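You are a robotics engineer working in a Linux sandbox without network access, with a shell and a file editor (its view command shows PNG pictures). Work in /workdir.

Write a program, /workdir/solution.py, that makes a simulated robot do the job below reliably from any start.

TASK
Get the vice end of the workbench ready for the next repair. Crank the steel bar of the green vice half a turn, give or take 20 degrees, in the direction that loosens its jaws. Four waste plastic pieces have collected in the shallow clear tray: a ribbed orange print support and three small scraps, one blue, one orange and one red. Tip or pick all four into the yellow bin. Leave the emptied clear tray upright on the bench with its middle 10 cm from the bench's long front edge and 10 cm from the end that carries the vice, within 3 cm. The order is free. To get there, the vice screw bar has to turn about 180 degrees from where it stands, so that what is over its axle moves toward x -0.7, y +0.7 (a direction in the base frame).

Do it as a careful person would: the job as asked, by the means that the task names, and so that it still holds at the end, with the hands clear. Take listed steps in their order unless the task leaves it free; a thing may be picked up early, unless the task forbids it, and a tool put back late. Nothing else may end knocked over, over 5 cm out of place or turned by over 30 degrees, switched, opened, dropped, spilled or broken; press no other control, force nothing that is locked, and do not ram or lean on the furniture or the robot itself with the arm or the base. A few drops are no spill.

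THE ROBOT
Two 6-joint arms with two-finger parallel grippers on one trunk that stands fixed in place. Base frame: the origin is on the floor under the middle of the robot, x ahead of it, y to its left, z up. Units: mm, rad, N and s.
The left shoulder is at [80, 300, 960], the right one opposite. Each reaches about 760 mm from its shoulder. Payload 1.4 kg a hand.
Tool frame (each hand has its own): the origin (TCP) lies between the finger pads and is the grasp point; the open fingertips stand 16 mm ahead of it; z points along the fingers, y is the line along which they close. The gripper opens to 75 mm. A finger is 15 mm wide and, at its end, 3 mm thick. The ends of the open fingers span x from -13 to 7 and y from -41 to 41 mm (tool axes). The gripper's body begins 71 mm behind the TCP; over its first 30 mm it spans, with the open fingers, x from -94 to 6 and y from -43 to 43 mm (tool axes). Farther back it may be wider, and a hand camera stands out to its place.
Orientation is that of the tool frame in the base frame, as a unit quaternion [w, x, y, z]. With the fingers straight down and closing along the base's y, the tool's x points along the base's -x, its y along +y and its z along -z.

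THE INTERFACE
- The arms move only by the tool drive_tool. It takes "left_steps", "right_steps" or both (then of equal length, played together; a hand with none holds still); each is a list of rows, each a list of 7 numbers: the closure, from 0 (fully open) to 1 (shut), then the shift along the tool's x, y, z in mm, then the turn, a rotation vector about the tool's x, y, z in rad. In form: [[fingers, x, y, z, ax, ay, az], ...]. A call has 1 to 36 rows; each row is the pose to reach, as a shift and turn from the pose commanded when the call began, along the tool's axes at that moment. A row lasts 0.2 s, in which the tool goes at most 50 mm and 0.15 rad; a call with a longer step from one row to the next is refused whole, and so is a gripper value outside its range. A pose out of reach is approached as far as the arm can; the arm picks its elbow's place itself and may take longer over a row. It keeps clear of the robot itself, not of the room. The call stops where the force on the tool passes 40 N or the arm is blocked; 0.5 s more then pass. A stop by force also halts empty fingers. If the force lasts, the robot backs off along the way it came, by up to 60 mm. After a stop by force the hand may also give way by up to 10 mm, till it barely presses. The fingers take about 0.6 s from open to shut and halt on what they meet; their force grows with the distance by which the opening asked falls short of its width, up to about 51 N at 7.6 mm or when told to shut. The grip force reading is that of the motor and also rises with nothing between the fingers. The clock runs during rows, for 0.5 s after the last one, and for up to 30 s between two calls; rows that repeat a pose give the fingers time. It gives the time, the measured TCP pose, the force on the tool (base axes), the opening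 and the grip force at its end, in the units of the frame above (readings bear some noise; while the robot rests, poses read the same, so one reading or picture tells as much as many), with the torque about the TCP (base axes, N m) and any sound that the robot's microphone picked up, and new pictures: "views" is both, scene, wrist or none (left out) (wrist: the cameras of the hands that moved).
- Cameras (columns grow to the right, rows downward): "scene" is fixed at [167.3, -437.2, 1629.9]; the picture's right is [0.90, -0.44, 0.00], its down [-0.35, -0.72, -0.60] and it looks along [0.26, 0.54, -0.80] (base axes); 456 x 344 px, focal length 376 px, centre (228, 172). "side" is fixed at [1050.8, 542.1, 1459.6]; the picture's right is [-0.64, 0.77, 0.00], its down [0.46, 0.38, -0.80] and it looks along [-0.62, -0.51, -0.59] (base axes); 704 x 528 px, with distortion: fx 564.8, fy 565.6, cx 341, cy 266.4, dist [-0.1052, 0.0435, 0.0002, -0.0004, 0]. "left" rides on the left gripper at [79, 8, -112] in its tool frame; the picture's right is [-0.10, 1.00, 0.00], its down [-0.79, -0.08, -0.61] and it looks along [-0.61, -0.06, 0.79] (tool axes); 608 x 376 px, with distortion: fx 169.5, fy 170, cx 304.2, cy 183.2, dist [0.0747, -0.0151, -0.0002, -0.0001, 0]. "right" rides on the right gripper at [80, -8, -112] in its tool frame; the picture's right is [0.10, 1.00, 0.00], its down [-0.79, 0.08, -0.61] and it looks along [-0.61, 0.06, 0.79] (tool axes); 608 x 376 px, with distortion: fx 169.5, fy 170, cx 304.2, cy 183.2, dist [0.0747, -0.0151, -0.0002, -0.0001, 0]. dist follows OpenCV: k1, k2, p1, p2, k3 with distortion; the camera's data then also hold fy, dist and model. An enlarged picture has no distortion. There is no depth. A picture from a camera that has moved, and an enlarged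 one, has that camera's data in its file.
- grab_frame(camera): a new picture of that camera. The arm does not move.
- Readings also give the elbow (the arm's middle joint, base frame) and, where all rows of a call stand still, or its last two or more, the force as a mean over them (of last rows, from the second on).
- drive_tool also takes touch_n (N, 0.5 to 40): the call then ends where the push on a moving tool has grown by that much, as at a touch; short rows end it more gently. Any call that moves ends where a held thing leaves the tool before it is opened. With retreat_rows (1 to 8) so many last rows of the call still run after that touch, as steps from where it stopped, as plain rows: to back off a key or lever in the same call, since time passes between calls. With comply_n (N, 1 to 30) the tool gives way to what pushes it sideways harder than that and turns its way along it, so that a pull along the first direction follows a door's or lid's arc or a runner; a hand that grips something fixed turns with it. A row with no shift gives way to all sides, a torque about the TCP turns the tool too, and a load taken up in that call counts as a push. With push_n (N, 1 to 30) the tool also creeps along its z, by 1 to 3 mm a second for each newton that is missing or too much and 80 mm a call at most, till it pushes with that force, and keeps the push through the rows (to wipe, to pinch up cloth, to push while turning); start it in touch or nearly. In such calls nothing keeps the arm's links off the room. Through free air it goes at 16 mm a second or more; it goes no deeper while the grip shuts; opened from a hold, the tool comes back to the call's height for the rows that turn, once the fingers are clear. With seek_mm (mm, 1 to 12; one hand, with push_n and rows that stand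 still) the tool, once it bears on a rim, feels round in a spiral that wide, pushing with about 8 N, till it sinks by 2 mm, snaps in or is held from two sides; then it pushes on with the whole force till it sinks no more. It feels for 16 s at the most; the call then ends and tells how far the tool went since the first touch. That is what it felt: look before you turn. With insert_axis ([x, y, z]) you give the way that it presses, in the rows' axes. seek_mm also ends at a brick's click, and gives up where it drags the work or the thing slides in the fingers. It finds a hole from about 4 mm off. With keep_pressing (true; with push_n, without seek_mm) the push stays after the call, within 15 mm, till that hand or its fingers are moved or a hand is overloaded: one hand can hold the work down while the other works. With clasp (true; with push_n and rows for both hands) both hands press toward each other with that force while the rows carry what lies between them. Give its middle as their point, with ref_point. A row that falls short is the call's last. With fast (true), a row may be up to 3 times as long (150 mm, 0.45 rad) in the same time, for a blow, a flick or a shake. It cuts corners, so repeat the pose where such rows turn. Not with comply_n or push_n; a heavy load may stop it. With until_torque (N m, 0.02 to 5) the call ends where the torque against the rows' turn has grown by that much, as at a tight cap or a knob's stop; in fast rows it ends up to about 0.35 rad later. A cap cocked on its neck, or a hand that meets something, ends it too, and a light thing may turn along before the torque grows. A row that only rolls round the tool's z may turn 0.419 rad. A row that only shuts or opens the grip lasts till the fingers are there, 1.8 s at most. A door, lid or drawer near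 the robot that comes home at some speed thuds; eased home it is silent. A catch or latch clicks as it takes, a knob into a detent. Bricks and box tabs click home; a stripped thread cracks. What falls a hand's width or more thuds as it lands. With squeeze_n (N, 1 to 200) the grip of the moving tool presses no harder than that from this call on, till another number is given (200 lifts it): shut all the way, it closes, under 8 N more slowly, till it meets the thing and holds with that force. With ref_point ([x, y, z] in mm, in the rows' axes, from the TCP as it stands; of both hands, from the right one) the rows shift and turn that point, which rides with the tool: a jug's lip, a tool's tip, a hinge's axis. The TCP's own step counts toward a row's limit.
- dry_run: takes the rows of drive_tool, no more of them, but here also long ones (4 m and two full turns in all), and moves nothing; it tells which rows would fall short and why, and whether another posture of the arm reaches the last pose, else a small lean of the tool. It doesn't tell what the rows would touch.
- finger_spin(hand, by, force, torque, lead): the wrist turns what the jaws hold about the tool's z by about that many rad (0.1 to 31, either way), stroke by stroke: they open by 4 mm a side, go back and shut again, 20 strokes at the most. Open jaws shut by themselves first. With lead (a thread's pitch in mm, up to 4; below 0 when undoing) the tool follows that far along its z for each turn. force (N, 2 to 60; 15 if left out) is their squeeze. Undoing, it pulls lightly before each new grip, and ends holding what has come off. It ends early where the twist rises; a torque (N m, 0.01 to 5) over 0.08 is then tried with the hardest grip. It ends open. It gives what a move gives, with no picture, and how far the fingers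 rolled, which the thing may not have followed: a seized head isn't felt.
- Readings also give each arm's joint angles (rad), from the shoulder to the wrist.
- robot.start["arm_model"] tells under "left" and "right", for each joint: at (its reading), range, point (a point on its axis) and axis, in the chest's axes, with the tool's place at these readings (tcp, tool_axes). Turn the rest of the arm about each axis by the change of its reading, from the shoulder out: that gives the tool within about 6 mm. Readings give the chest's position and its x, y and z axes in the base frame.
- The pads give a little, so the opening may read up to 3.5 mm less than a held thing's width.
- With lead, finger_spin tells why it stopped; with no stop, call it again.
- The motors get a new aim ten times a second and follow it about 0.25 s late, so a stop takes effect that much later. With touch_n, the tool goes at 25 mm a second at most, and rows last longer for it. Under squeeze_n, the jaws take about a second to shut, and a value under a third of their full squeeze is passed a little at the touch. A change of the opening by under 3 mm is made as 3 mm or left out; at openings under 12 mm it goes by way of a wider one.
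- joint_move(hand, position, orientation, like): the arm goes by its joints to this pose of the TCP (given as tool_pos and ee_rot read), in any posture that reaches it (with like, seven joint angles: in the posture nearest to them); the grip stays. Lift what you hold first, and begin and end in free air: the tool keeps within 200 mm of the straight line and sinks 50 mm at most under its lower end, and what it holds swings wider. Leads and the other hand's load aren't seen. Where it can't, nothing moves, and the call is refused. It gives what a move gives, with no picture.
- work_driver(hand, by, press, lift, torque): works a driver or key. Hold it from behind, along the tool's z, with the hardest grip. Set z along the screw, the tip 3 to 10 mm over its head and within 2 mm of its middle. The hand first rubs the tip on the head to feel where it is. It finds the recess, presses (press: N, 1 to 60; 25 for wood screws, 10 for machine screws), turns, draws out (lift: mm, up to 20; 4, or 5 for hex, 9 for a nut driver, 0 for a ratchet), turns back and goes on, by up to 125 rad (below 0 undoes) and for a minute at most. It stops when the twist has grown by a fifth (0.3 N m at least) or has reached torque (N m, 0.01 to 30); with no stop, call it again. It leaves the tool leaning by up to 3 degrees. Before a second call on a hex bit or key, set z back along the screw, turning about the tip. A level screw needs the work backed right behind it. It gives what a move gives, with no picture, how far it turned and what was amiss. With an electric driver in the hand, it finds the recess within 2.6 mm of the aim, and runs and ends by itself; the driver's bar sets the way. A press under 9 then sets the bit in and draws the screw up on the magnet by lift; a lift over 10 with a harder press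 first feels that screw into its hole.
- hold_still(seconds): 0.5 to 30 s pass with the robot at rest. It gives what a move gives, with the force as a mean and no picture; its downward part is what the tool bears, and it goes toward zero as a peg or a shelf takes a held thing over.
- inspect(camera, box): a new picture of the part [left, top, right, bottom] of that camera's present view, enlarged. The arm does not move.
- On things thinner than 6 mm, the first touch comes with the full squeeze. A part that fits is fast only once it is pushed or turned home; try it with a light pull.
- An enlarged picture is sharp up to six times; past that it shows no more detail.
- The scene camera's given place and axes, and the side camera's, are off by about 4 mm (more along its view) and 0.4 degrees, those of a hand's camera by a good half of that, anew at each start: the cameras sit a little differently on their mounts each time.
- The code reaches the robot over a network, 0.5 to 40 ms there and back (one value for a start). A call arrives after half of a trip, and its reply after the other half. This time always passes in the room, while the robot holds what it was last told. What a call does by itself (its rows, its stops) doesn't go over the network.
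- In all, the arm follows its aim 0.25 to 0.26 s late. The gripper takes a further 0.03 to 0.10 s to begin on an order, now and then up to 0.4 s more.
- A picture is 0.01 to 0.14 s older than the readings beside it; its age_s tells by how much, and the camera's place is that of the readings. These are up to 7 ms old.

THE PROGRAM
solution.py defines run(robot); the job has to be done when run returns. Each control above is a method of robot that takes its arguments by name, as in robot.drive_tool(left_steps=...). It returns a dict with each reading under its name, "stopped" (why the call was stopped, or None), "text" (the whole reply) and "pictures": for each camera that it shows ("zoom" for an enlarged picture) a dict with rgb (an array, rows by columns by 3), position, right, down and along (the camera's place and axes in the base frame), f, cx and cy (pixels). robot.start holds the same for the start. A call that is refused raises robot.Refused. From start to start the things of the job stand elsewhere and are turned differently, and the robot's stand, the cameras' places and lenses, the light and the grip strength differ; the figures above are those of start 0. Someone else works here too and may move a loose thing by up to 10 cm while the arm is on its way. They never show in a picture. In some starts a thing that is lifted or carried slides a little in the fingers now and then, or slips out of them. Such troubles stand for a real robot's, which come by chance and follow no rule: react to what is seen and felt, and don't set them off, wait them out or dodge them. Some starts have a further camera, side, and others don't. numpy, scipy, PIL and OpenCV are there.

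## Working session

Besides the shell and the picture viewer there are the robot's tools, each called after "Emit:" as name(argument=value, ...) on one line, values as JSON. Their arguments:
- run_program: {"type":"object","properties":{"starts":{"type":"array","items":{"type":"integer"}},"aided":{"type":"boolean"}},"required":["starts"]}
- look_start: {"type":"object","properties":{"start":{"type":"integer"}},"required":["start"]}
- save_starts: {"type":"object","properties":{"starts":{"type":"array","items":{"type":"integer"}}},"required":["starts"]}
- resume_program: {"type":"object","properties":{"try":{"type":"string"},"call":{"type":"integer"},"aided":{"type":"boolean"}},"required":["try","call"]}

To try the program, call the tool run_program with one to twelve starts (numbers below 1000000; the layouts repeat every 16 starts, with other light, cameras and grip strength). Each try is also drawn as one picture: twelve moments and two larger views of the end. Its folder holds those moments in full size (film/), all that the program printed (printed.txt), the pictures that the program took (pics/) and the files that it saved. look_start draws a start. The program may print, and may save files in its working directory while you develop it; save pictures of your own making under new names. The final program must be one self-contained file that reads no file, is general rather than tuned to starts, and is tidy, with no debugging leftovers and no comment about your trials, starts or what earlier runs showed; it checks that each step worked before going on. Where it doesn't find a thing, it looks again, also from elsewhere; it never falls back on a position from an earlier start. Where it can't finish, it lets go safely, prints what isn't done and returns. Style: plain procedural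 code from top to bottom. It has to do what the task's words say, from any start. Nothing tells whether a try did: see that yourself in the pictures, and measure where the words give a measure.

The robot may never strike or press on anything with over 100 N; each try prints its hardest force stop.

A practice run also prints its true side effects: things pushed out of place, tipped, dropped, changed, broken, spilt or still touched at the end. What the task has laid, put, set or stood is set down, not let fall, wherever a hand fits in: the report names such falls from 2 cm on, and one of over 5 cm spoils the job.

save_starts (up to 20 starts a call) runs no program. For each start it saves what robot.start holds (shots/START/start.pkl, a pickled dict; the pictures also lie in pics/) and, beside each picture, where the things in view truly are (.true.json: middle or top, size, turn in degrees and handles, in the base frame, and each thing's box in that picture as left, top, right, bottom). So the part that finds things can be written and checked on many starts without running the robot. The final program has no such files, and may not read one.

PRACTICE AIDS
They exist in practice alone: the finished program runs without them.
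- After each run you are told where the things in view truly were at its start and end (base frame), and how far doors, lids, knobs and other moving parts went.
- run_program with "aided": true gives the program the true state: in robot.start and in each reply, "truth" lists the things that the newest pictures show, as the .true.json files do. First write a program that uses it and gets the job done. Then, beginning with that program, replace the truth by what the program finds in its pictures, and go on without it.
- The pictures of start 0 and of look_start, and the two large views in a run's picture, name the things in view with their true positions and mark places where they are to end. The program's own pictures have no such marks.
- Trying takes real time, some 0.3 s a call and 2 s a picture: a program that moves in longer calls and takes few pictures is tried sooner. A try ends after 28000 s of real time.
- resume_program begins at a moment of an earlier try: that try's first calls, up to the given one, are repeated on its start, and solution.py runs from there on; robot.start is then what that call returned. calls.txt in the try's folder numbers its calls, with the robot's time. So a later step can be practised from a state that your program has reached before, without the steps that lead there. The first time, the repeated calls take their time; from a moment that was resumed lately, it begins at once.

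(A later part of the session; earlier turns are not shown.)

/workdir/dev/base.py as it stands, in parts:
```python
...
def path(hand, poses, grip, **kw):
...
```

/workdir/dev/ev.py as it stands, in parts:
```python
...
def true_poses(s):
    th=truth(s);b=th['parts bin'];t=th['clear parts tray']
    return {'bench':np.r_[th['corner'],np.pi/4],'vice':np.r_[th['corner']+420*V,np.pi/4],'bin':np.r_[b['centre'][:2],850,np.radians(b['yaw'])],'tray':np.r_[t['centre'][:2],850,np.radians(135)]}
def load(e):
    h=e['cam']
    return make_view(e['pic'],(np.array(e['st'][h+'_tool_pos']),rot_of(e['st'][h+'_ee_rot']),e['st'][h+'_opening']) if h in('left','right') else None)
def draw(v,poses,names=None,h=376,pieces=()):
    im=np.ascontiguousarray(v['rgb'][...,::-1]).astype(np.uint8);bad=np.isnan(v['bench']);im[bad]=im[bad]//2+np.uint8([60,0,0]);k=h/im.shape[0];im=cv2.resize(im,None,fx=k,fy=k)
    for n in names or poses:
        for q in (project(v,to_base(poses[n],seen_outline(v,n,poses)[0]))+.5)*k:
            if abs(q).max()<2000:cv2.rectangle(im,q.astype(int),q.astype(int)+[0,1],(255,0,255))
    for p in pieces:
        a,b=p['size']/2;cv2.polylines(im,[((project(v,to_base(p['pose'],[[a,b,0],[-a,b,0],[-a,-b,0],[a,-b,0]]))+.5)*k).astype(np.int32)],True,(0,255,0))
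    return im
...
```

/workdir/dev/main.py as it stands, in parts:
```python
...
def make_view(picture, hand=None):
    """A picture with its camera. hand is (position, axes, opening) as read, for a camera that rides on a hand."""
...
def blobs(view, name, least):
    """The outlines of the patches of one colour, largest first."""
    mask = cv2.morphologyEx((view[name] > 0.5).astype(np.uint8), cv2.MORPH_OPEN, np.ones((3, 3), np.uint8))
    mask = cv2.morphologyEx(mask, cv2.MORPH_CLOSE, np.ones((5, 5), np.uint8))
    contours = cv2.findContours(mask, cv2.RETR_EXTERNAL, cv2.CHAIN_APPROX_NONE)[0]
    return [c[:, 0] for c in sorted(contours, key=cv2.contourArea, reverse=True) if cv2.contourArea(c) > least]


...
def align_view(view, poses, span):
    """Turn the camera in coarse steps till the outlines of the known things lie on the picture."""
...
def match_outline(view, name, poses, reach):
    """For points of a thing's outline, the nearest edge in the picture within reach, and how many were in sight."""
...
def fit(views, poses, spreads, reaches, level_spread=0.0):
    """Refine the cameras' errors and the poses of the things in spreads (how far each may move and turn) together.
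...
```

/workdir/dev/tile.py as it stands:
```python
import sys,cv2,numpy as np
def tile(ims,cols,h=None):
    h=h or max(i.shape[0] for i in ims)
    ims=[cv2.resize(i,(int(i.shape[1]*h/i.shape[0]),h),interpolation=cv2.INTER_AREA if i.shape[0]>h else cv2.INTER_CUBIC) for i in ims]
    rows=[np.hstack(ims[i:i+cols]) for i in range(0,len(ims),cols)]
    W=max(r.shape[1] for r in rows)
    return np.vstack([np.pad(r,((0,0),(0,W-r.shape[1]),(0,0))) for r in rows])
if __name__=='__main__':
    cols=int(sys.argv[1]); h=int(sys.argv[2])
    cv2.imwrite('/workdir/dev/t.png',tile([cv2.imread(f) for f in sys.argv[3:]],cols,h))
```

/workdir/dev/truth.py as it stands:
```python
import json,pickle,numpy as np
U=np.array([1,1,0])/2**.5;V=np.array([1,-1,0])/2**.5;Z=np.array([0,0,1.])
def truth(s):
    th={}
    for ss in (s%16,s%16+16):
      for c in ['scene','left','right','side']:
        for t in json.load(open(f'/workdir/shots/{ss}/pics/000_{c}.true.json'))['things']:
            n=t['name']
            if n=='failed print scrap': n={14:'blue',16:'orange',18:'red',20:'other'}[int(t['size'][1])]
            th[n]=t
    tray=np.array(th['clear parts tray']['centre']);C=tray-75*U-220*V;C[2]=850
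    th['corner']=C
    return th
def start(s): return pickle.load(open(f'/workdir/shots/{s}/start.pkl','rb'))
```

```bash
cd /workdir; head -42 runs/007_start33/notes.txt | cut -c1-260; echo ......; tail -42 runs/007_start33/notes.txt | cut -c1-220; echo; grep -n "plan_tray_grip" -A9 runs/007_start34/notes.txt | head -14 | cut -c1-220
```

```text
    1.4 l 3 [280. 310. 980.] err [-1.2 -0.5 -3.2] 0.6 F [-1.5, -0.7, -1.6] op 30.0   
    4.1 l 6 [ 260.  190. 1110.] err [-0.8  2.7  3.2] 0.9 F [-1.0, 1.7, -4.1] op 30.0   
  pieces b[488.  80.][ 9. 15.] o[412.  94.][20. 36.] o[443. 122.][16. 18.] o[688. 117.][23. 35.]OUT r[456.  49.][17. 19.]
SURVEY 3 [ 1.2 -1.   4.3 -0.2 -4.8  1.3] ('vice', array([ 541.6, -109.4,  852.3,   45. ])) ('bin', array([562.3, 346.7, 852.3, 285.3])) ('bench', array([242.9, 187.3, 852.3,  45.1])) ('tray', array([446.8,  86.6, 852.3, 132. ])) 3.2s
    8.4 l 6 [ 394.  116. 1030.] err [-1.6  0.5  1.4] 0.7 F [-7.8, 2.3, -4.7] op 30.0   
LOOK 3 left [ 1.3 -4.8  4.4  1.3 -4.5  1.2] {'bin': 0.73, 'tray': 1.0} {'bench': 0.72, 'vice': 0.89, 'bin': 0.83, 'tray': 0.97} bin [563.9 347.5 852.3 284.8] tray [451.5  83.4 852.3 135.5] 1.0s
  pieces b[489.  79.][12. 17.] o[414.  93.][19. 38.] o[444. 122.][15. 19.] r[457.  48.][19. 20.]
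plan_pick [452.7  43.9 873. ] pitch 20 y [-0.7  0.7  0. ] (np.float64(39.80861854553223),) 0.1s
   12.8 l 13 [ 453.   44. 1030.] err [ 1.  -0.1  2.1] 0.6 F [-3.0, 2.6, -2.2] op 40.0   
   14.3 l 4 [453.  44. 918.] err [ 0.4 -0.1 -0.7] 0.5 F [-2.2, 2.2, -0.5] op 40.0   
LOOK 4 left [ 5.  -0.8  3.8  0.7 -4.   0.6] {'tray': 1.0} {'bench': 0.75, 'vice': 1.0, 'bin': 0.94, 'tray': 0.83} bin [564.  349.6 852.3 285.3] tray [449.2  82.9 852.3 134.7] 0.2s
  pieces b[487.  78.][10. 18.] o[415.  95.][21. 34.] o[446. 121.][15. 19.]
pick -> False 0.3s
   16.1 l 4 [ 457.   48. 1030.] err [ 1.3  0.1 -9.6] 1.1 F [-2.3, 1.9, -4.0] op 40.0   
   19.2 l 12 [ 397.  112. 1030.] err [ 0.9 -3.4  3.6] 1.2 F [3.8, -2.9, 2.1] op 40.0   
LOOK 5 left [ 3.6 -4.8  7.5  1.3 -3.7  1.2] {'bin': 0.66, 'tray': 0.99} {'bench': 0.7, 'vice': 0.91, 'bin': 0.84, 'tray': 0.98} bin [565.7 348.8 852.3 284.6] tray [452.5  83.5 852.3 135.5] 1.0s
  pieces b[490.  80.][12. 18.] o[415.  93.][19. 39.] o[445. 122.][16. 20.] o[689. 122.][26. 42.]OUT r[458.  48.][19. 20.]
plan_pick [453.4  44.  873. ] pitch 20 y [-0.7  0.7  0. ] (np.float64(40.00994682312012),) 0.1s
   23.5 l 12 [ 453.   44. 1030.] err [-2.6  4.8  4.5] 0.3 F [-4.3, 4.3, -3.0] op 40.0   
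   25.0 l 4 [453.  44. 918.] err [ 1.4 -0.5  3.8] 0.8 F [4.8, -2.8, 1.4] op 40.0   
LOOK 6 left [ 5.2 -0.8  5.   0.6 -3.7  0.6] {'tray': 1.0} {'bench': 0.65, 'vice': 0.99, 'bin': 1.0, 'tray': 0.87} bin [564.7 350.5 852.3 285.3] tray [449.4  83.3 852.3 134.7] 0.1s
  pieces b[488.  79.][10. 18.] o[416.  96.][22. 35.] o[446. 122.][15. 20.]
pick -> False 0.3s
   26.7 l 4 [ 457.   47. 1030.] err [  2.3  -0.9 -12.1] 1.6 F [4.0, -3.4, 2.7] op 40.0   
   27.6 l 1 [ 457.   47. 1030.] err [-0.5 -0.8 -1.9] 0.5 F [1.8, -0.2, -1.2] op 40.0   
   30.7 l 12 [ 397.  112. 1030.] err [ 1.5 -3.3  3.4] 1.2 F [4.2, -2.7, 2.1] op 40.0   
LOOK 7 left [ 3.8 -4.8  7.7  1.3 -3.6  1.2] {'bin': 0.67, 'tray': 1.0} {'bench': 0.68, 'vice': 0.88, 'bin': 0.82, 'tray': 0.93} bin [565.8 348.9 852.3 284.7] tray [452.5  83.5 852.3 135.2] 1.0s
  pieces b[490.  80.][12. 17.] o[415.  93.][19. 39.] o[446. 122.][16. 19.] r[458.  48.][19. 20.]
plan_pick [453.7  43.8 873. ] pitch 20 y [-0.7  0.7  0. ] (np.float64(39.97788619995117),) 0.1s
   34.9 l 12 [ 454.   44. 1030.] err [-4.1  2.8  4.2] 0.7 F [-4.3, 4.5, -2.3] op 40.0   
   36.4 l 4 [454.  44. 918.] err [-0.1 -0.3  3.4] 0.5 F [1.8, -0.5, 1.8] op 40.0   
LOOK 8 left [ 5.5 -0.8  4.2  0.7 -3.9  0.6] {'tray': 1.0} {'bench': 0.66, 'vice': 0.99, 'bin': 0.96, 'tray': 0.86} bin [564.7 350.5 852.3 285.2] tray [449.1  82.7 852.3 134.8] 0.1s
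  pieces b[488.  79.][10. 18.] o[416.  96.][22. 34.] o[446. 121.][14. 19.]
pick -> False 0.2s
   38.1 l 4 [ 455.   48. 1030.] err [  2.2  -0.7 -13.1] 1.9 F [2.2, -1.1, -0.9] op 40.0   
   39.1 l 1 [ 455.   48. 1030.] err [0.4 0.3 2.5] 0.4 F [2.2, -0.2, 1.2] op 40.0   
   42.4 l 13 [ 397.  112. 1030.] err [-0.4 -2.4  1.2] 0.7 F [3.9, -2.3, 1.6] op 40.0   
LOOK 9 left [ 3.4 -4.6  8.   1.4 -3.6  1.1] {'bin': 0.68, 'tray': 0.99} {'bench': 0.72, 'vice': 0.93, 'bin': 0.83, 'tray': 0.97} bin [566.1 349.3 852.3 284.6] tray [452.4  83.8 852.3 135.3] 1.0s
  pieces b[490.  80.][12. 17.] o[416.  93.][19. 38.] o[445. 122.][15. 19.] o[689. 124.][27. 41.]OUT r[458.  48.][19. 20.]
plan_pick [453.6  43.9 873. ] pitch 20 y [-0.7  0.7  0. ] (np.float64(40.10730743408203),) 0.1s
   46.6 l 12 [ 454.   44. 1030.] err [-2.   3.6  6.2] 0.8 F [-5.2, 3.7, -3.1] op 40.0   
   48.1 l 4 [454.  44. 918.] err [ 0.6 -1.1  2.6] 0.5 F [-4.4, 3.9, -0.3] op 40.0   
......
plan_tray_grip [356.  146.5 873. ] pitch 20 y [0.7 0.7 0. ] () 0.1s
  194.2 l 3 [ 356.  146. 1030.] err [ 2.3 -2.3 -2.1] 0.9 F [2.3, -1.7, 1.7] op 33.5   
  195.7 l 4 [356. 146. 928.] err [ 0.8 -0.3  5. ] 1.0 F [1.0, -0.5, 2.3] op 33.5   
LOOK 34 left [ 4.3 -1.3  6.9  1.2 -3.1  0.9] {'tray': 1.0} {'bench': 0.55, 'vice': 0.7, 'bin': 0.57, 'tray': 0.95} bin [567.5 348.1 852.3 285.1] tray [386.3 188.1 852.3 134.9] 0.1s
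  197.1 l 3 [344. 155. 905.] err [-0.7  1.8 -5.2] 0.9 F [2.9, -0.6, 0.4] op 33.5   
  198.0 l 1 [344. 155. 905.] err [-0.7  0.6 -2.4] 0.5 F [1.8, -0.5, -1.6] op 33.5   
  200.8 l 10 [344. 155. 866.] err [ 2.1 -0.8  8.4] 0.9 F [2.3, -0.3, 3.1] op 33.5 {'touch_n': 7}  
lower_to_touch -> 1.3577782521036852 0.0s
  201.7 l 1 [346. 154. 877.] err [ 0.1  0.2 -2.9] 0.0 F [1.0, -0.1, 1.9] op 33.5   
  204.5 l 1 [347. 155. 874.] err [ 0.6 -1.1  0.2] 0.3 F [-2.4, 1.0, 0.9] op 2.4 {'squeeze_n': 30}  
  207.9 l 13 [345. 153. 884.] err [-2.4  2.1 -6.7] 1.3 F [1.7, 0.5, -1.3] op 2.4   
  208.8 l 1 [345. 153. 884.] err [-1.8  0.1 -1. ] 0.3 F [1.2, 0.4, -2.5] op 2.4   
  210.3 l 4 [345. 153. 870.] err [ 2.  -1.7  8.2] 0.9 F [0.2, 0.0, 0.7] op 2.4 {'touch_n': 7}  
lower_to_touch -> 1.2000000000000455 0.0s
  211.5 l 1 [347. 151. 878.] err [ 0.1  0.  -1.6] 0.3 F [1.1, 0.1, 0.4] op 22.4 {'squeeze_n': 15}  
  213.0 l 4 [347. 151. 921.] err [-1.3  0.9 -6.2] 0.7 F [1.8, 0.4, -1.8] op 22.4   
  214.5 l 4 [ 346.  152. 1030.] err [-0.2  0.5  3. ] 0.8 F [-2.6, 1.2, -2.5] op 22.4   
  216.2 l 5 [ 330.  208. 1030.] err [ 1.6 -4.1  1.9] 0.4 F [1.4, -1.2, 1.2] op 22.4   
LOOK 35 left [ 4.8  0.6  5.   1.  -3.5  1. ] {'bin': 0.99, 'tray': 0.97} {'bench': 0.9, 'vice': 0.76, 'bin': 0.84, 'tray': 0.69} bin [563.3 346.2 852.3 284.8] tray [389.7 183.1 852.3 135.4] 0.1s
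  pieces b[424. 177.][12. 17.] o[356. 195.][18. 37.] o[380. 220.][10. 20.] r[392. 155.][17. 19.]
plan_tray_goal -> [384.4 187.6 852.3   2.4] 0.2s
  218.3 r 5 [ 300. -340. 1000.] err [4.1 0.2 1.3] 0.6 F [1.1, 0.9, -0.3] op 38.0   
  220.9 r 9 [ 439. -212.  988.] err [-4.7 -1.9  1.1] 0.6 F [-0.8, -0.9, 2.2] op 38.0   
LOOK 36 right [-0.3  1.1  4.6 -0.2 -1.1 -2.1] {} {'bench': 0.82, 'vice': 0.81} bin [563.3 346.2 852.3 284.8] tray [389.7 183.1 852.3 135.4] 0.1s
find_bar -> (0.0, np.float32(0.34536496)) 0.1s
  224.9 r 15 [ 412. -145.  910.] err [ 0.8  0.3 -0.4] 0.7 F [0.1, -1.4, 2.3] op 35.0   
LOOK 37 right [ 2.3  3.5  6.5  0.2 -0.2 -1.3] {} {'bench': 0.3, 'vice': 0.7} bin [563.3 346.2 852.3 284.8] tray [389.7 183.1 852.3 135.4] 0.1s
  226.1 r 2 [ 433. -128.  904.] err [-2.7  1.2 -2.2] 0.3 F [-0.5, -0.6, 2.7] op 35.0   
  227.0 r 1 [ 433. -128.  904.] err [ 0.2 -0.2 -1. ] 0.4 F [-1.3, 0.2, -0.6] op 35.0   
  228.9 r 6 [ 455. -112.  898.] err [ 0.2 -0.2  4.7] 0.8 F [-2.3, -1.2, 3.6] op 35.0 {'touch_n': 12}  
  232.1 r 1 [ 455. -112.  903.] err [-0.8 -0.1 -5.9] 1.0 F [-2.7, -2.4, 1.3] op 9.5 {'squeeze_n': 12}  
  234.9 r 10 [ 463. -120.  862.] err [-2.9 -0.7  1.6] 2.2 F [-7.0, -2.4, 1.6] op 9.4   
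  237.6 r 10 [ 485. -142.  841.] err [-1.  -0.3 -0.9] 0.5 F [-5.0, -2.7, 2.4] op 9.4   
  240.3 r 10 [ 512. -169.  842.] err [-1.7  0.4 -2.3] 0.6 F [-7.5, -2.6, 2.4] op 9.5   
  243.0 r 10 [ 533. -190.  866.] err [-0.5  0.2 -3.9] 0.5 F [-6.6, -1.4, -0.4] op 9.4   
  246.2 r 10 [ 539. -196.  903.] err [ 2.7 -0.1 -3.9] 1.0 F [-0.9, 0.3, -0.2] op 8.8   
  247.4 r 1 [ 542. -196.  900.] err [0.1 0.7 1.9] 1.0 F [-0.8, 0.1, -1.7] op 35.8 {'squeeze_n': 15}  
  249.1 r 5 [ 500. -229.  913.] err [3.8 3.4 6. ] 1.4 F [2.4, 1.5, -3.3] op 35.8   
crank_stroke -> 185.0 0.1s
  253.0 r 16 [ 439. -212.  988.] err [-2.5 -0.3  0.7] 1.3 F [-1.6, 0.5, -2.5] op 35.8   
LOOK 38 right [ 0.7  4.6  3.9 -0.3 -1.  -1.7] {} {'bench': 0.91, 'vice': 0.8} bin [563.3 346.2 852.3 284.8] tray [389.7 183.1 852.3 135.4] 0.2s
find_bar -> (2.0, np.float32(0.34855226)) 0.2s

250:plan_tray_grip [440.1 -62.2 869.3] pitch 20 y [0.7 0.7 0. ] () 0.1s
251-  193.9 l 3 [ 440.  -62. 1027.] err [1.8 3.3 6.5] 1.1 F [-5.4, 6.8, -3.8] op 35.0   
252-  195.5 l 4 [440. -62. 924.] err [2.  1.3 4.3] 0.8 F [-5.2, 5.5, -1.1] op 35.0   
253-LOOK 32 left [-1.2  6.  -1.8  1.4  1.   1.9] {'tray': 0.97} {'bench': 0.62, 'vice': 0.63, 'bin': 0.0, 'tray': 0.85} bin [620.4 271.1 848.6  33.3] tray [483.8 -27.2 848.6 135.1] 0.1s
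254-  197.0 l 3 [442. -60. 901.] err [-1.2 -1.4  2.3] 0.7 F [-4.5, 4.5, 0.2] op 35.0   
255-  197.9 l 11 [442. -60. 862.] err [-1.4 -2.2 39.8] 0.7 F [0.0, -1.3, -0.3] op 35.0 {'touch_n': 7} stopped in row 2 (left hand): the force on the tool changed by as much as was asked; the commanded pose now lies on th
256-lower_to_touch -> 32.79979905311916 0.0s
257-  199.1 l 2 [441. -63. 937.] err [ 0.7 -0.3  5.4] 0.2 F [-3.6, 2.7, -1.6] op 35.0   
258-  200.4 l 3 [ 441.  -63. 1027.] err [ 1.2  0.3 -6.7] 1.2 F [1.6, -1.1, 0.0] op 35.0   
259-  201.8 l 3 [ 436.    9. 1027.] err [ 0.5 -3.2 -3.4] 0.8 F [5.0, -4.0, 2.9] op 35.0   
--
263:plan_tray_grip [438.1 -61.3 869.3] pitch 20 y [0.7 0.7 0. ] () 0.1s
264-  204.5 l 3 [ 438.  -61. 1027.] err [-1.9  4.3  8.2] 0.9 F [-0.6, 1.2, -1.2] op 35.0   
265-  206.0 l 4 [438. -61. 924.] err [1.9 0.5 2.4] 0.5 F [-6.5, 6.3, -1.9] op 35.0   
```

```bash
cd /workdir; cat > dev/lv.py <<'E'
import sys;sys.path.insert(0,'dev')
from ev import *
def logged(run):
    return pickle.load(open(glob.glob(f'runs/{run}*')[0]+'/log.pkl','rb'))
def lview(e):
    v=make_view(e['pic'],e['hand']);v['error']=e['error'];return v
if __name__=='__main__':
    ims=[]
    for a in sys.argv[3:]:
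        run,idx=a.split(':');L=logged(run)
        for i in idx.split(','):
            e=L[int(i)];ims.append(draw(lview(e),e.get('poses',{}),h=int(sys.argv[2]),pieces=e.get('pieces',())))
    cv2.imwrite('dev/t.png',tile(ims,int(sys.argv[1])))
E
python dev/lv.py 3 340 007_start33:3,4,34,36,37,38
```

```text
(no output)
```

View /workdir/dev/t.png

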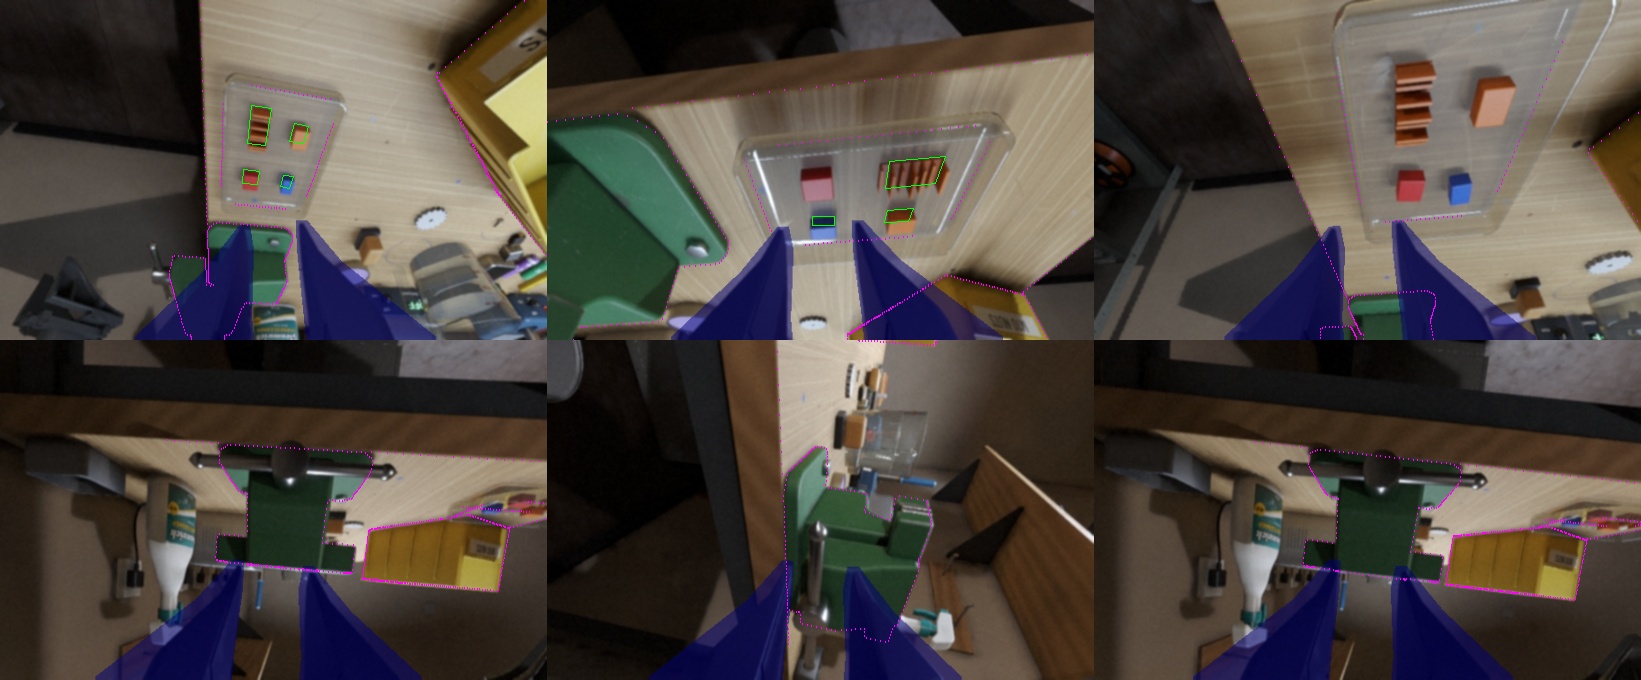

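```bash
cd /workdir; cat > dev/t1.py <<'E'
import sys;sys.path.insert(0,'dev')
from lv import *
for run in('007_start33','007_start34'):
  L=logged(run);e=L[4];v=lview(e)
  for c in('red','blue','orange'):
    for b in blobs(v,c,25):
        x,y=b.mean(0).astype(int);print(c,x,y,cv2.contourArea(b),v['rgb'][y,x],v[c][y,x])
  if '33' in run:
    for y in range(180,225,4):print(y,v['rgb'][y,300],v['red'][y,300],v['orange'][y,300],v['vivid'][y,300])
E
python dev/t1.py; sed -n 5,14p runs/007_start34/notes.txt | cut -c1-200; python dev/lv.py 2 376 007_start34:3,4
```

```text
red 299 193 407.5 [63.1 11.2  8.8] 1.0
blue 307 251 456.5 [22.9 36.2 79.4] 1.0
orange 409 196 2011.0 [104.9  54.3  30.1] 1.0
orange 561 45 734.0 [80.6 57.5 38.3] 0.50346994
orange 392 245 726.5 [143.4  83.4  50.4] 1.0
orange 478 54 101.0 [77.  54.4 36.4] 0.5599086
orange 278 88 80.0 [70.2 49.8 30.8] 0.44331464
orange 382 79 65.0 [73.  51.9 33.4] 0.47465986
orange 302 79 48.5 [70.8 49.7 31.6] 0.5591569
orange 462 71 34.0 [78.7 56.1 37.5] 0.50345427
180 [81.6 70.5 73.4] 0.0 0.0 0.18211769
184 [81.4 66.  71.6] 0.0 0.0 0.23440403
188 [54.5 14.5 12.2] 1.0 0.0 0.955537
192 [61.8 12.4 10.1] 1.0 0.0 1.1637682
196 [81.3 17.4 15.2] 1.0 0.0 1.214156
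200 [151.6  93.3 103. ] 0.45185086 0.0 0.44195175
204 [168.9 121.9 136.3] 0.0 0.0 0.33042923
208 [168.7 122.6 136.6] 0.0 0.0 0.32485026
212 [170.8 125.7 139. ] 0.0 0.0 0.31291622
216 [171.9 125.  139.4] 0.0 0.0 0.32487503
220 [175.3 127.9 141.9] 0.0 0.0 0.32018644
224 [131.7 118.5 122.4] 0.0 0.0 0.17046851
red 301 194 1092.5 [114.4  25.3  22.1] 1.0
blue 379 187 896.5 [ 40.8  74.9 146.6] 1.0
orange 291 71 5972.0 [53.7 12.9  0.1] 1.0
orange 403 70 3502.0 [160.5 107.5  65.5] 0.7928778
orange 559 267 1661.0 [93.9 59.9 31.8] 0.9453872
    9.8 l 9 [ 436.   12. 1027.] err [1.7 3.6 4.3] 1.4 F [-5.8, 4.2, -3.4] op 30.4   
LOOK 3 left [-4.5  4.4 -3.6  1.1 -0.2  1.9] {'bin': 0.33, 'tray': 0.93} {'bench': 0.7, 'vice': 0.77, 'bin': 0.89, 'tray': 0.92} bin [626.9 272.8 848.6  33.3] tray [479.1 -27.7 848.6 134.9] 0.9s
  pieces b[518. -30.][13. 16.] o[444. -17.][19. 38.] o[474.  12.][17. 20.] r[486. -61.][18. 17.]
plan_pick [481.1 -56.4 869. ] pitch 28 y [0.7 0.7 0. ] (np.float64(38.29201889038086),) 0.1s
   12.2 l 3 [ 481.  -56. 1027.] err [-1.6 -1.6  0.8] 0.9 F [-7.8, 7.7, -4.6] op 38.4   
   13.8 l 4 [481. -56. 914.] err [-0.7 -2.1  3.6] 1.0 F [-5.6, 4.9, -0.4] op 38.4   
LOOK 4 left [ 0.9 -0.7 -9.   1.9  0.   2.9] {'tray': 1.0} {'bench': 0.15, 'vice': 0.82, 'bin': 0.0, 'tray': 0.8} bin [626.9 272.8 848.6  33.3] tray [475.8 -29.  848.6 136.6] 0.1s
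  pieces b[518. -34.][13. 18.] o[446. -22.][19. 37.] o[476.   7.][16. 20.] r[488. -64.][18. 18.]
plan_pick [482.7 -58.8 869. ] pitch 28 y [0.7 0.7 0. ] (np.float64(37.76443290710449),) 0.1s
   15.2 l 2 [483. -59. 895.] err [ -2.7   0.3 -18.4] 1.8 F [-3.7, 2.3, -2.6] op 38.4   
```

View /workdir/dev/t.png

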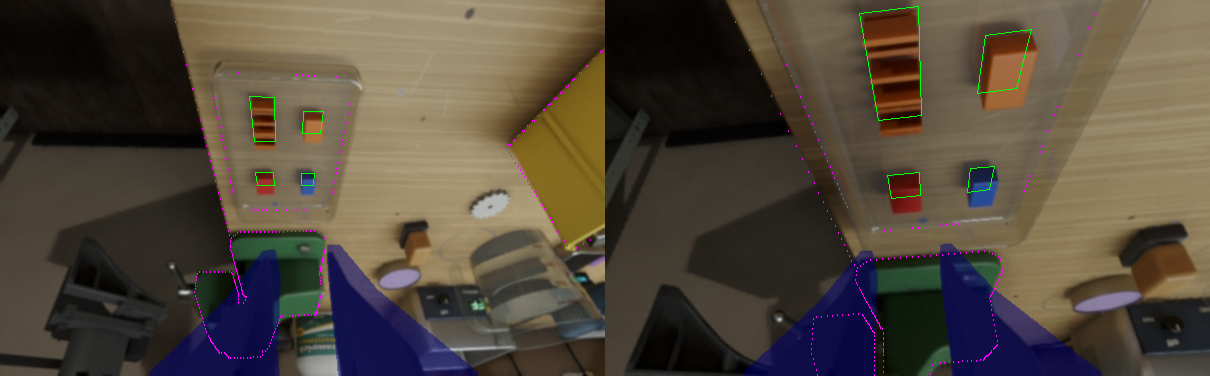

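```bash
cd /workdir; cat > dev/t1.py <<'E'
import sys;sys.path.insert(0,'dev')
from lv import *
for run in('007_start33','007_start34'):
  L=logged(run)
  print([np.round((e['hand'][1].T@(e['pic']['position']-e['hand'][0])),0).astype(int).tolist() for e in L[:12] if e['hand']])
E
python dev/t1.py; sed -n 14,48p runs/007_start34/notes.txt | cut -c1-330; head -20 runs/007_start34/calls.txt | cut -c1-200
```

```text
[[79, 8, -112], [79, 8, -111], [79, 7, -112], [79, 8, -112], [79, 7, -111], [79, 8, -112], [80, 7, -112], [79, 8, -112], [79, 7, -112], [79, 8, -112]]
[[80, 7, -112], [79, 8, -111], [79, 8, -111], [79, 7, -112], [79, 8, -111], [79, 8, -111], [79, 8, -111], [79, 8, -112], [79, 8, -111], [79, 7, -112]]
   15.2 l 2 [483. -59. 895.] err [ -2.7   0.3 -18.4] 1.8 F [-3.7, 2.3, -2.6] op 38.4   
   16.4 l 2 [483. -59. 895.] err [ 1.5 -0.8  3. ] 0.4 F [10.6, -9.7, 1.3] op 38.4   
   17.3 l 1 [483. -59. 895.] err [1.1 0.2 2.1] 0.4 F [4.9, -4.8, 1.3] op 38.4   
   18.3 l 9 [483. -59. 862.] err [ 0.3  1.1 31.1] 0.1 F [-1.9, 1.9, -2.1] op 38.4 {'touch_n': 7} stopped in row 2 (left hand): the force on the tool changed by as much as was asked; the commanded pose now lies on the row's line, as far along as the tool got 
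lower_to_touch -> 24.075148160333924 0.0s
   19.5 l 2 [483. -58. 928.] err [ 1.1 -1.5  6.2] 1.5 F [-3.5, 2.0, -1.5] op 38.4   
pick -> False 0.5s
   20.8 l 3 [ 484.  -59. 1027.] err [ 1.   1.4 -7.7] 0.8 F [2.8, -2.4, 1.8] op 38.4   
   22.2 l 3 [ 429.    8. 1027.] err [ 2.3 -3.6 -0.7] 0.4 F [9.7, -7.4, 5.9] op 38.4   
LOOK 5 left [-2.9  2.9 -4.2  0.9  0.6  1.3] {'bin': 0.2, 'tray': 0.97} {'bench': 0.7, 'vice': 0.65, 'bin': 0.95, 'tray': 0.88} bin [626.  272.6 848.6  33.1] tray [480.7 -28.6 848.6 135. ] 0.9s
  pieces b[519. -31.][13. 16.] o[446. -18.][19. 38.] o[476.  11.][17. 20.] r[487. -63.][18. 18.]
plan_pick [482.3 -57.4 869. ] pitch 28 y [0.7 0.7 0. ] (np.float64(37.91469955444336),) 0.1s
   24.7 l 3 [ 482.  -57. 1027.] err [-0.2  7.4  8. ] 1.5 F [-7.7, 6.7, -3.7] op 38.4   
   26.2 l 4 [482. -57. 914.] err [-1.5 -2.3  5.3] 0.7 F [3.8, -2.7, 1.9] op 38.4   
LOOK 6 left [-0.8  2.6 -8.3  0.9 -0.   2.7] {'tray': 1.0} {'bench': 0.33, 'vice': 0.7, 'bin': 0.0, 'tray': 0.81} bin [626.  272.6 848.6  33.1] tray [473.5 -27.  848.6 135.8] 0.1s
  pieces b[517. -32.][13. 18.] o[445. -20.][19. 37.] o[474.   9.][16. 19.] r[487. -63.][18. 18.]
plan_pick [481.4 -57.7 869. ] pitch 28 y [0.7 0.7 0. ] (np.float64(37.58802032470703),) 0.1s
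   27.6 l 2 [481. -58. 895.] err [-0.6  0.2 -1.5] 1.0 F [1.5, -0.1, 1.4] op 38.4   
   29.4 l 8 [481. -58. 862.] err [ 0.3  0.5 11.8] 0.4 F [4.3, -3.1, 0.0] op 38.4 {'touch_n': 7} stopped in row 6 (left hand): the force on the tool changed by as much as was asked; the commanded pose now lies on the row's line, as far along as the tool got 
lower_to_touch -> 4.7627204829423135 0.0s
   30.4 l 1 [482. -57. 876.] err [-1.2 -0.6  1.3] 0.3 F [-3.9, 3.6, -1.1] op 38.4   
   33.5 l 1 [481. -58. 877.] err [ 1.3 -0.7  1.2] 0.3 F [3.1, -2.6, 0.6] op 0.0 {'squeeze_n': 15}  
   35.1 l 1 [482. -58. 878.] err [ 0.1 -0.1  0.1] 0.0 F [0.9, -0.5, 0.2] op 37.9 {'squeeze_n': 15}  
   36.6 l 4 [482. -59. 923.] err [-0.4  0.4  3.2] 0.3 F [-6.5, 5.8, -2.4] op 37.9   
pick -> False 0.4s
   38.2 l 4 [ 482.  -58. 1027.] err [  2.1  -1.1 -10.8] 1.5 F [8.6, -6.7, 3.4] op 37.9   
   39.5 l 3 [ 426.   10. 1027.] err [-1.4 -3.   1.1] 0.9 F [4.4, -3.0, 1.4] op 37.9   
LOOK 7 left [-3.2  3.5 -3.8  0.8  0.7  1.3] {'bin': 0.21, 'tray': 0.98} {'bench': 0.7, 'vice': 0.67, 'bin': 1.0, 'tray': 0.87} bin [625.1 272.5 848.6  33. ] tray [480.5 -28.2 848.6 135.1] 0.9s
  pieces b[518. -31.][13. 15.] o[445. -17.][19. 38.] o[475.  11.][17. 19.] r[488. -61.][19. 18.]
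plan_pick [483.1 -56.1 869. ] pitch 28 y [0.7 0.7 0. ] (np.float64(38.56418800354004),) 0.1s
   42.0 l 3 [ 483.  -56. 1027.] err [-0.1  8.  10.5] 1.4 F [-4.5, 4.0, -1.5] op 37.9   
   42.9 l 1 [ 483.  -56. 1027.] err [-2.1 -0.7  1.2] 0.4 F [-0.6, 1.6, 0.3] op 37.9   
   44.4 l 4 [483. -56. 914.] err [ 2.1 -1.3 -3.6] 0.5 F [-3.3, 2.6, -0.2] op 37.9   
LOOK 8 left [-0.9  4.4 -2.1  2.7  1.7  1.3] {'tray': 0.94} {'bench': 0.25, 'vice': 0.71, 'bin': 0.0, 'tray': 0.81} bin [625.1 272.5 848.6  33. ] tray [485.2 -25.6 848.6 135.9] 0.1s
  pieces b[523. -31.][14. 19.] o[448. -18.][21. 40.] o[480.  12.][18. 21.] r[491. -63.][18. 20.]
1 1.8 s drive_tool
2 5.0 s drive_tool
3 5.0 s inspect
4 5.1 s grab_frame
5 9.8 s drive_tool
6 9.8 s inspect
7 12.2 s drive_tool
8 13.8 s drive_tool
9 13.8 s inspect
10 15.2 s drive_tool
11 16.4 s drive_tool
12 17.3 s drive_tool
13 18.3 s drive_tool
14 19.5 s drive_tool
15 20.8 s drive_tool
16 22.2 s drive_tool
17 22.2 s inspect
18 24.7 s drive_tool
19 26.2 s drive_tool
20 26.2 s inspect
```

```bash
cd /workdir; cat > dev/t1.py <<'E'
import sys;sys.path.insert(0,'dev')
from lv import *
L=logged('007_start34');ims=[]
for i in(4,6,8):
    v=lview(L[i]);v['error']=L[i-1]['error'];P=L[i-1]['poses']
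    ims.append(draw(v,P,h=330));print(deg(v['error']))
    align_view(v,P,.05);print(deg(v['error']))
    P2,sh=fit([v],P,{'bench':(0,0),'vice':(0,0),'bin':(3,.02)},(14,8));print(deg(v['error']),sh)
    im=draw(v,P2,h=330);k=330/376
    for n,c in(('bench',(0,255,0)),('vice',(0,255,255))):
        for q in match_outline(v,n,P2,8)[1]:cv2.circle(im,(q*k).astype(int),2,c)
    ims.append(im);ims.append(cv2.cvtColor(np.nan_to_num(v['vice']*200+50).astype(np.uint8),cv2.COLOR_GRAY2BGR))
print(L[3]['poses'],true_poses(34))
cv2.imwrite('dev/t.png',tile(ims,3,330))
E
python dev/t1.py
```

```text
[-4.5  4.4 -3.6  1.1 -0.2  1.9]
[-4.5  4.4 -3.6  1.1 -0.2  1.9]
[ 0.2  4.  -2.5  2.6  1.7  1.7] {'bench': np.float64(0.3), 'vice': np.float64(0.8888888888888888), 'bin': np.float64(0.0)}
[-2.9  2.9 -4.2  0.9  0.6  1.3]
[-2.9  2.9 -4.2  0.9  0.6  1.3]
[-0.   6.2 -1.9  2.   1.9  1.4] {'bench': np.float64(0.3), 'vice': np.float64(0.7833333333333333), 'bin': np.float64(0.0)}
[-3.2  3.5 -3.8  0.8  0.7  1.3]
[-3.2  3.5 -3.8  0.8  0.7  1.3]
[-1.2  4.5 -2.8  2.   1.8  1.3] {'bench': np.float64(0.25), 'vice': np.float64(0.8235294117647058), 'bin': np.float64(0.0)}
{'vice': array([ 572. , -220.4,  848.6,    0.8]), 'bin': array([626.9, 272.8, 848.6,   0.6]), 'bench': array([273.9,  76.1, 848.6,   0.8]), 'tray': array([479.1, -27.7, 848.6,   2.4])} {'bench': array([275.4,  77.5, 850. ,   0.8]), 'vice': array([ 572.4, -219.5,  850. ,    0.8]), 'bin': array([629. , 272. , 850. ,   0.6]), 'tray': array([484. , -25. , 850. ,   2.4])}
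```

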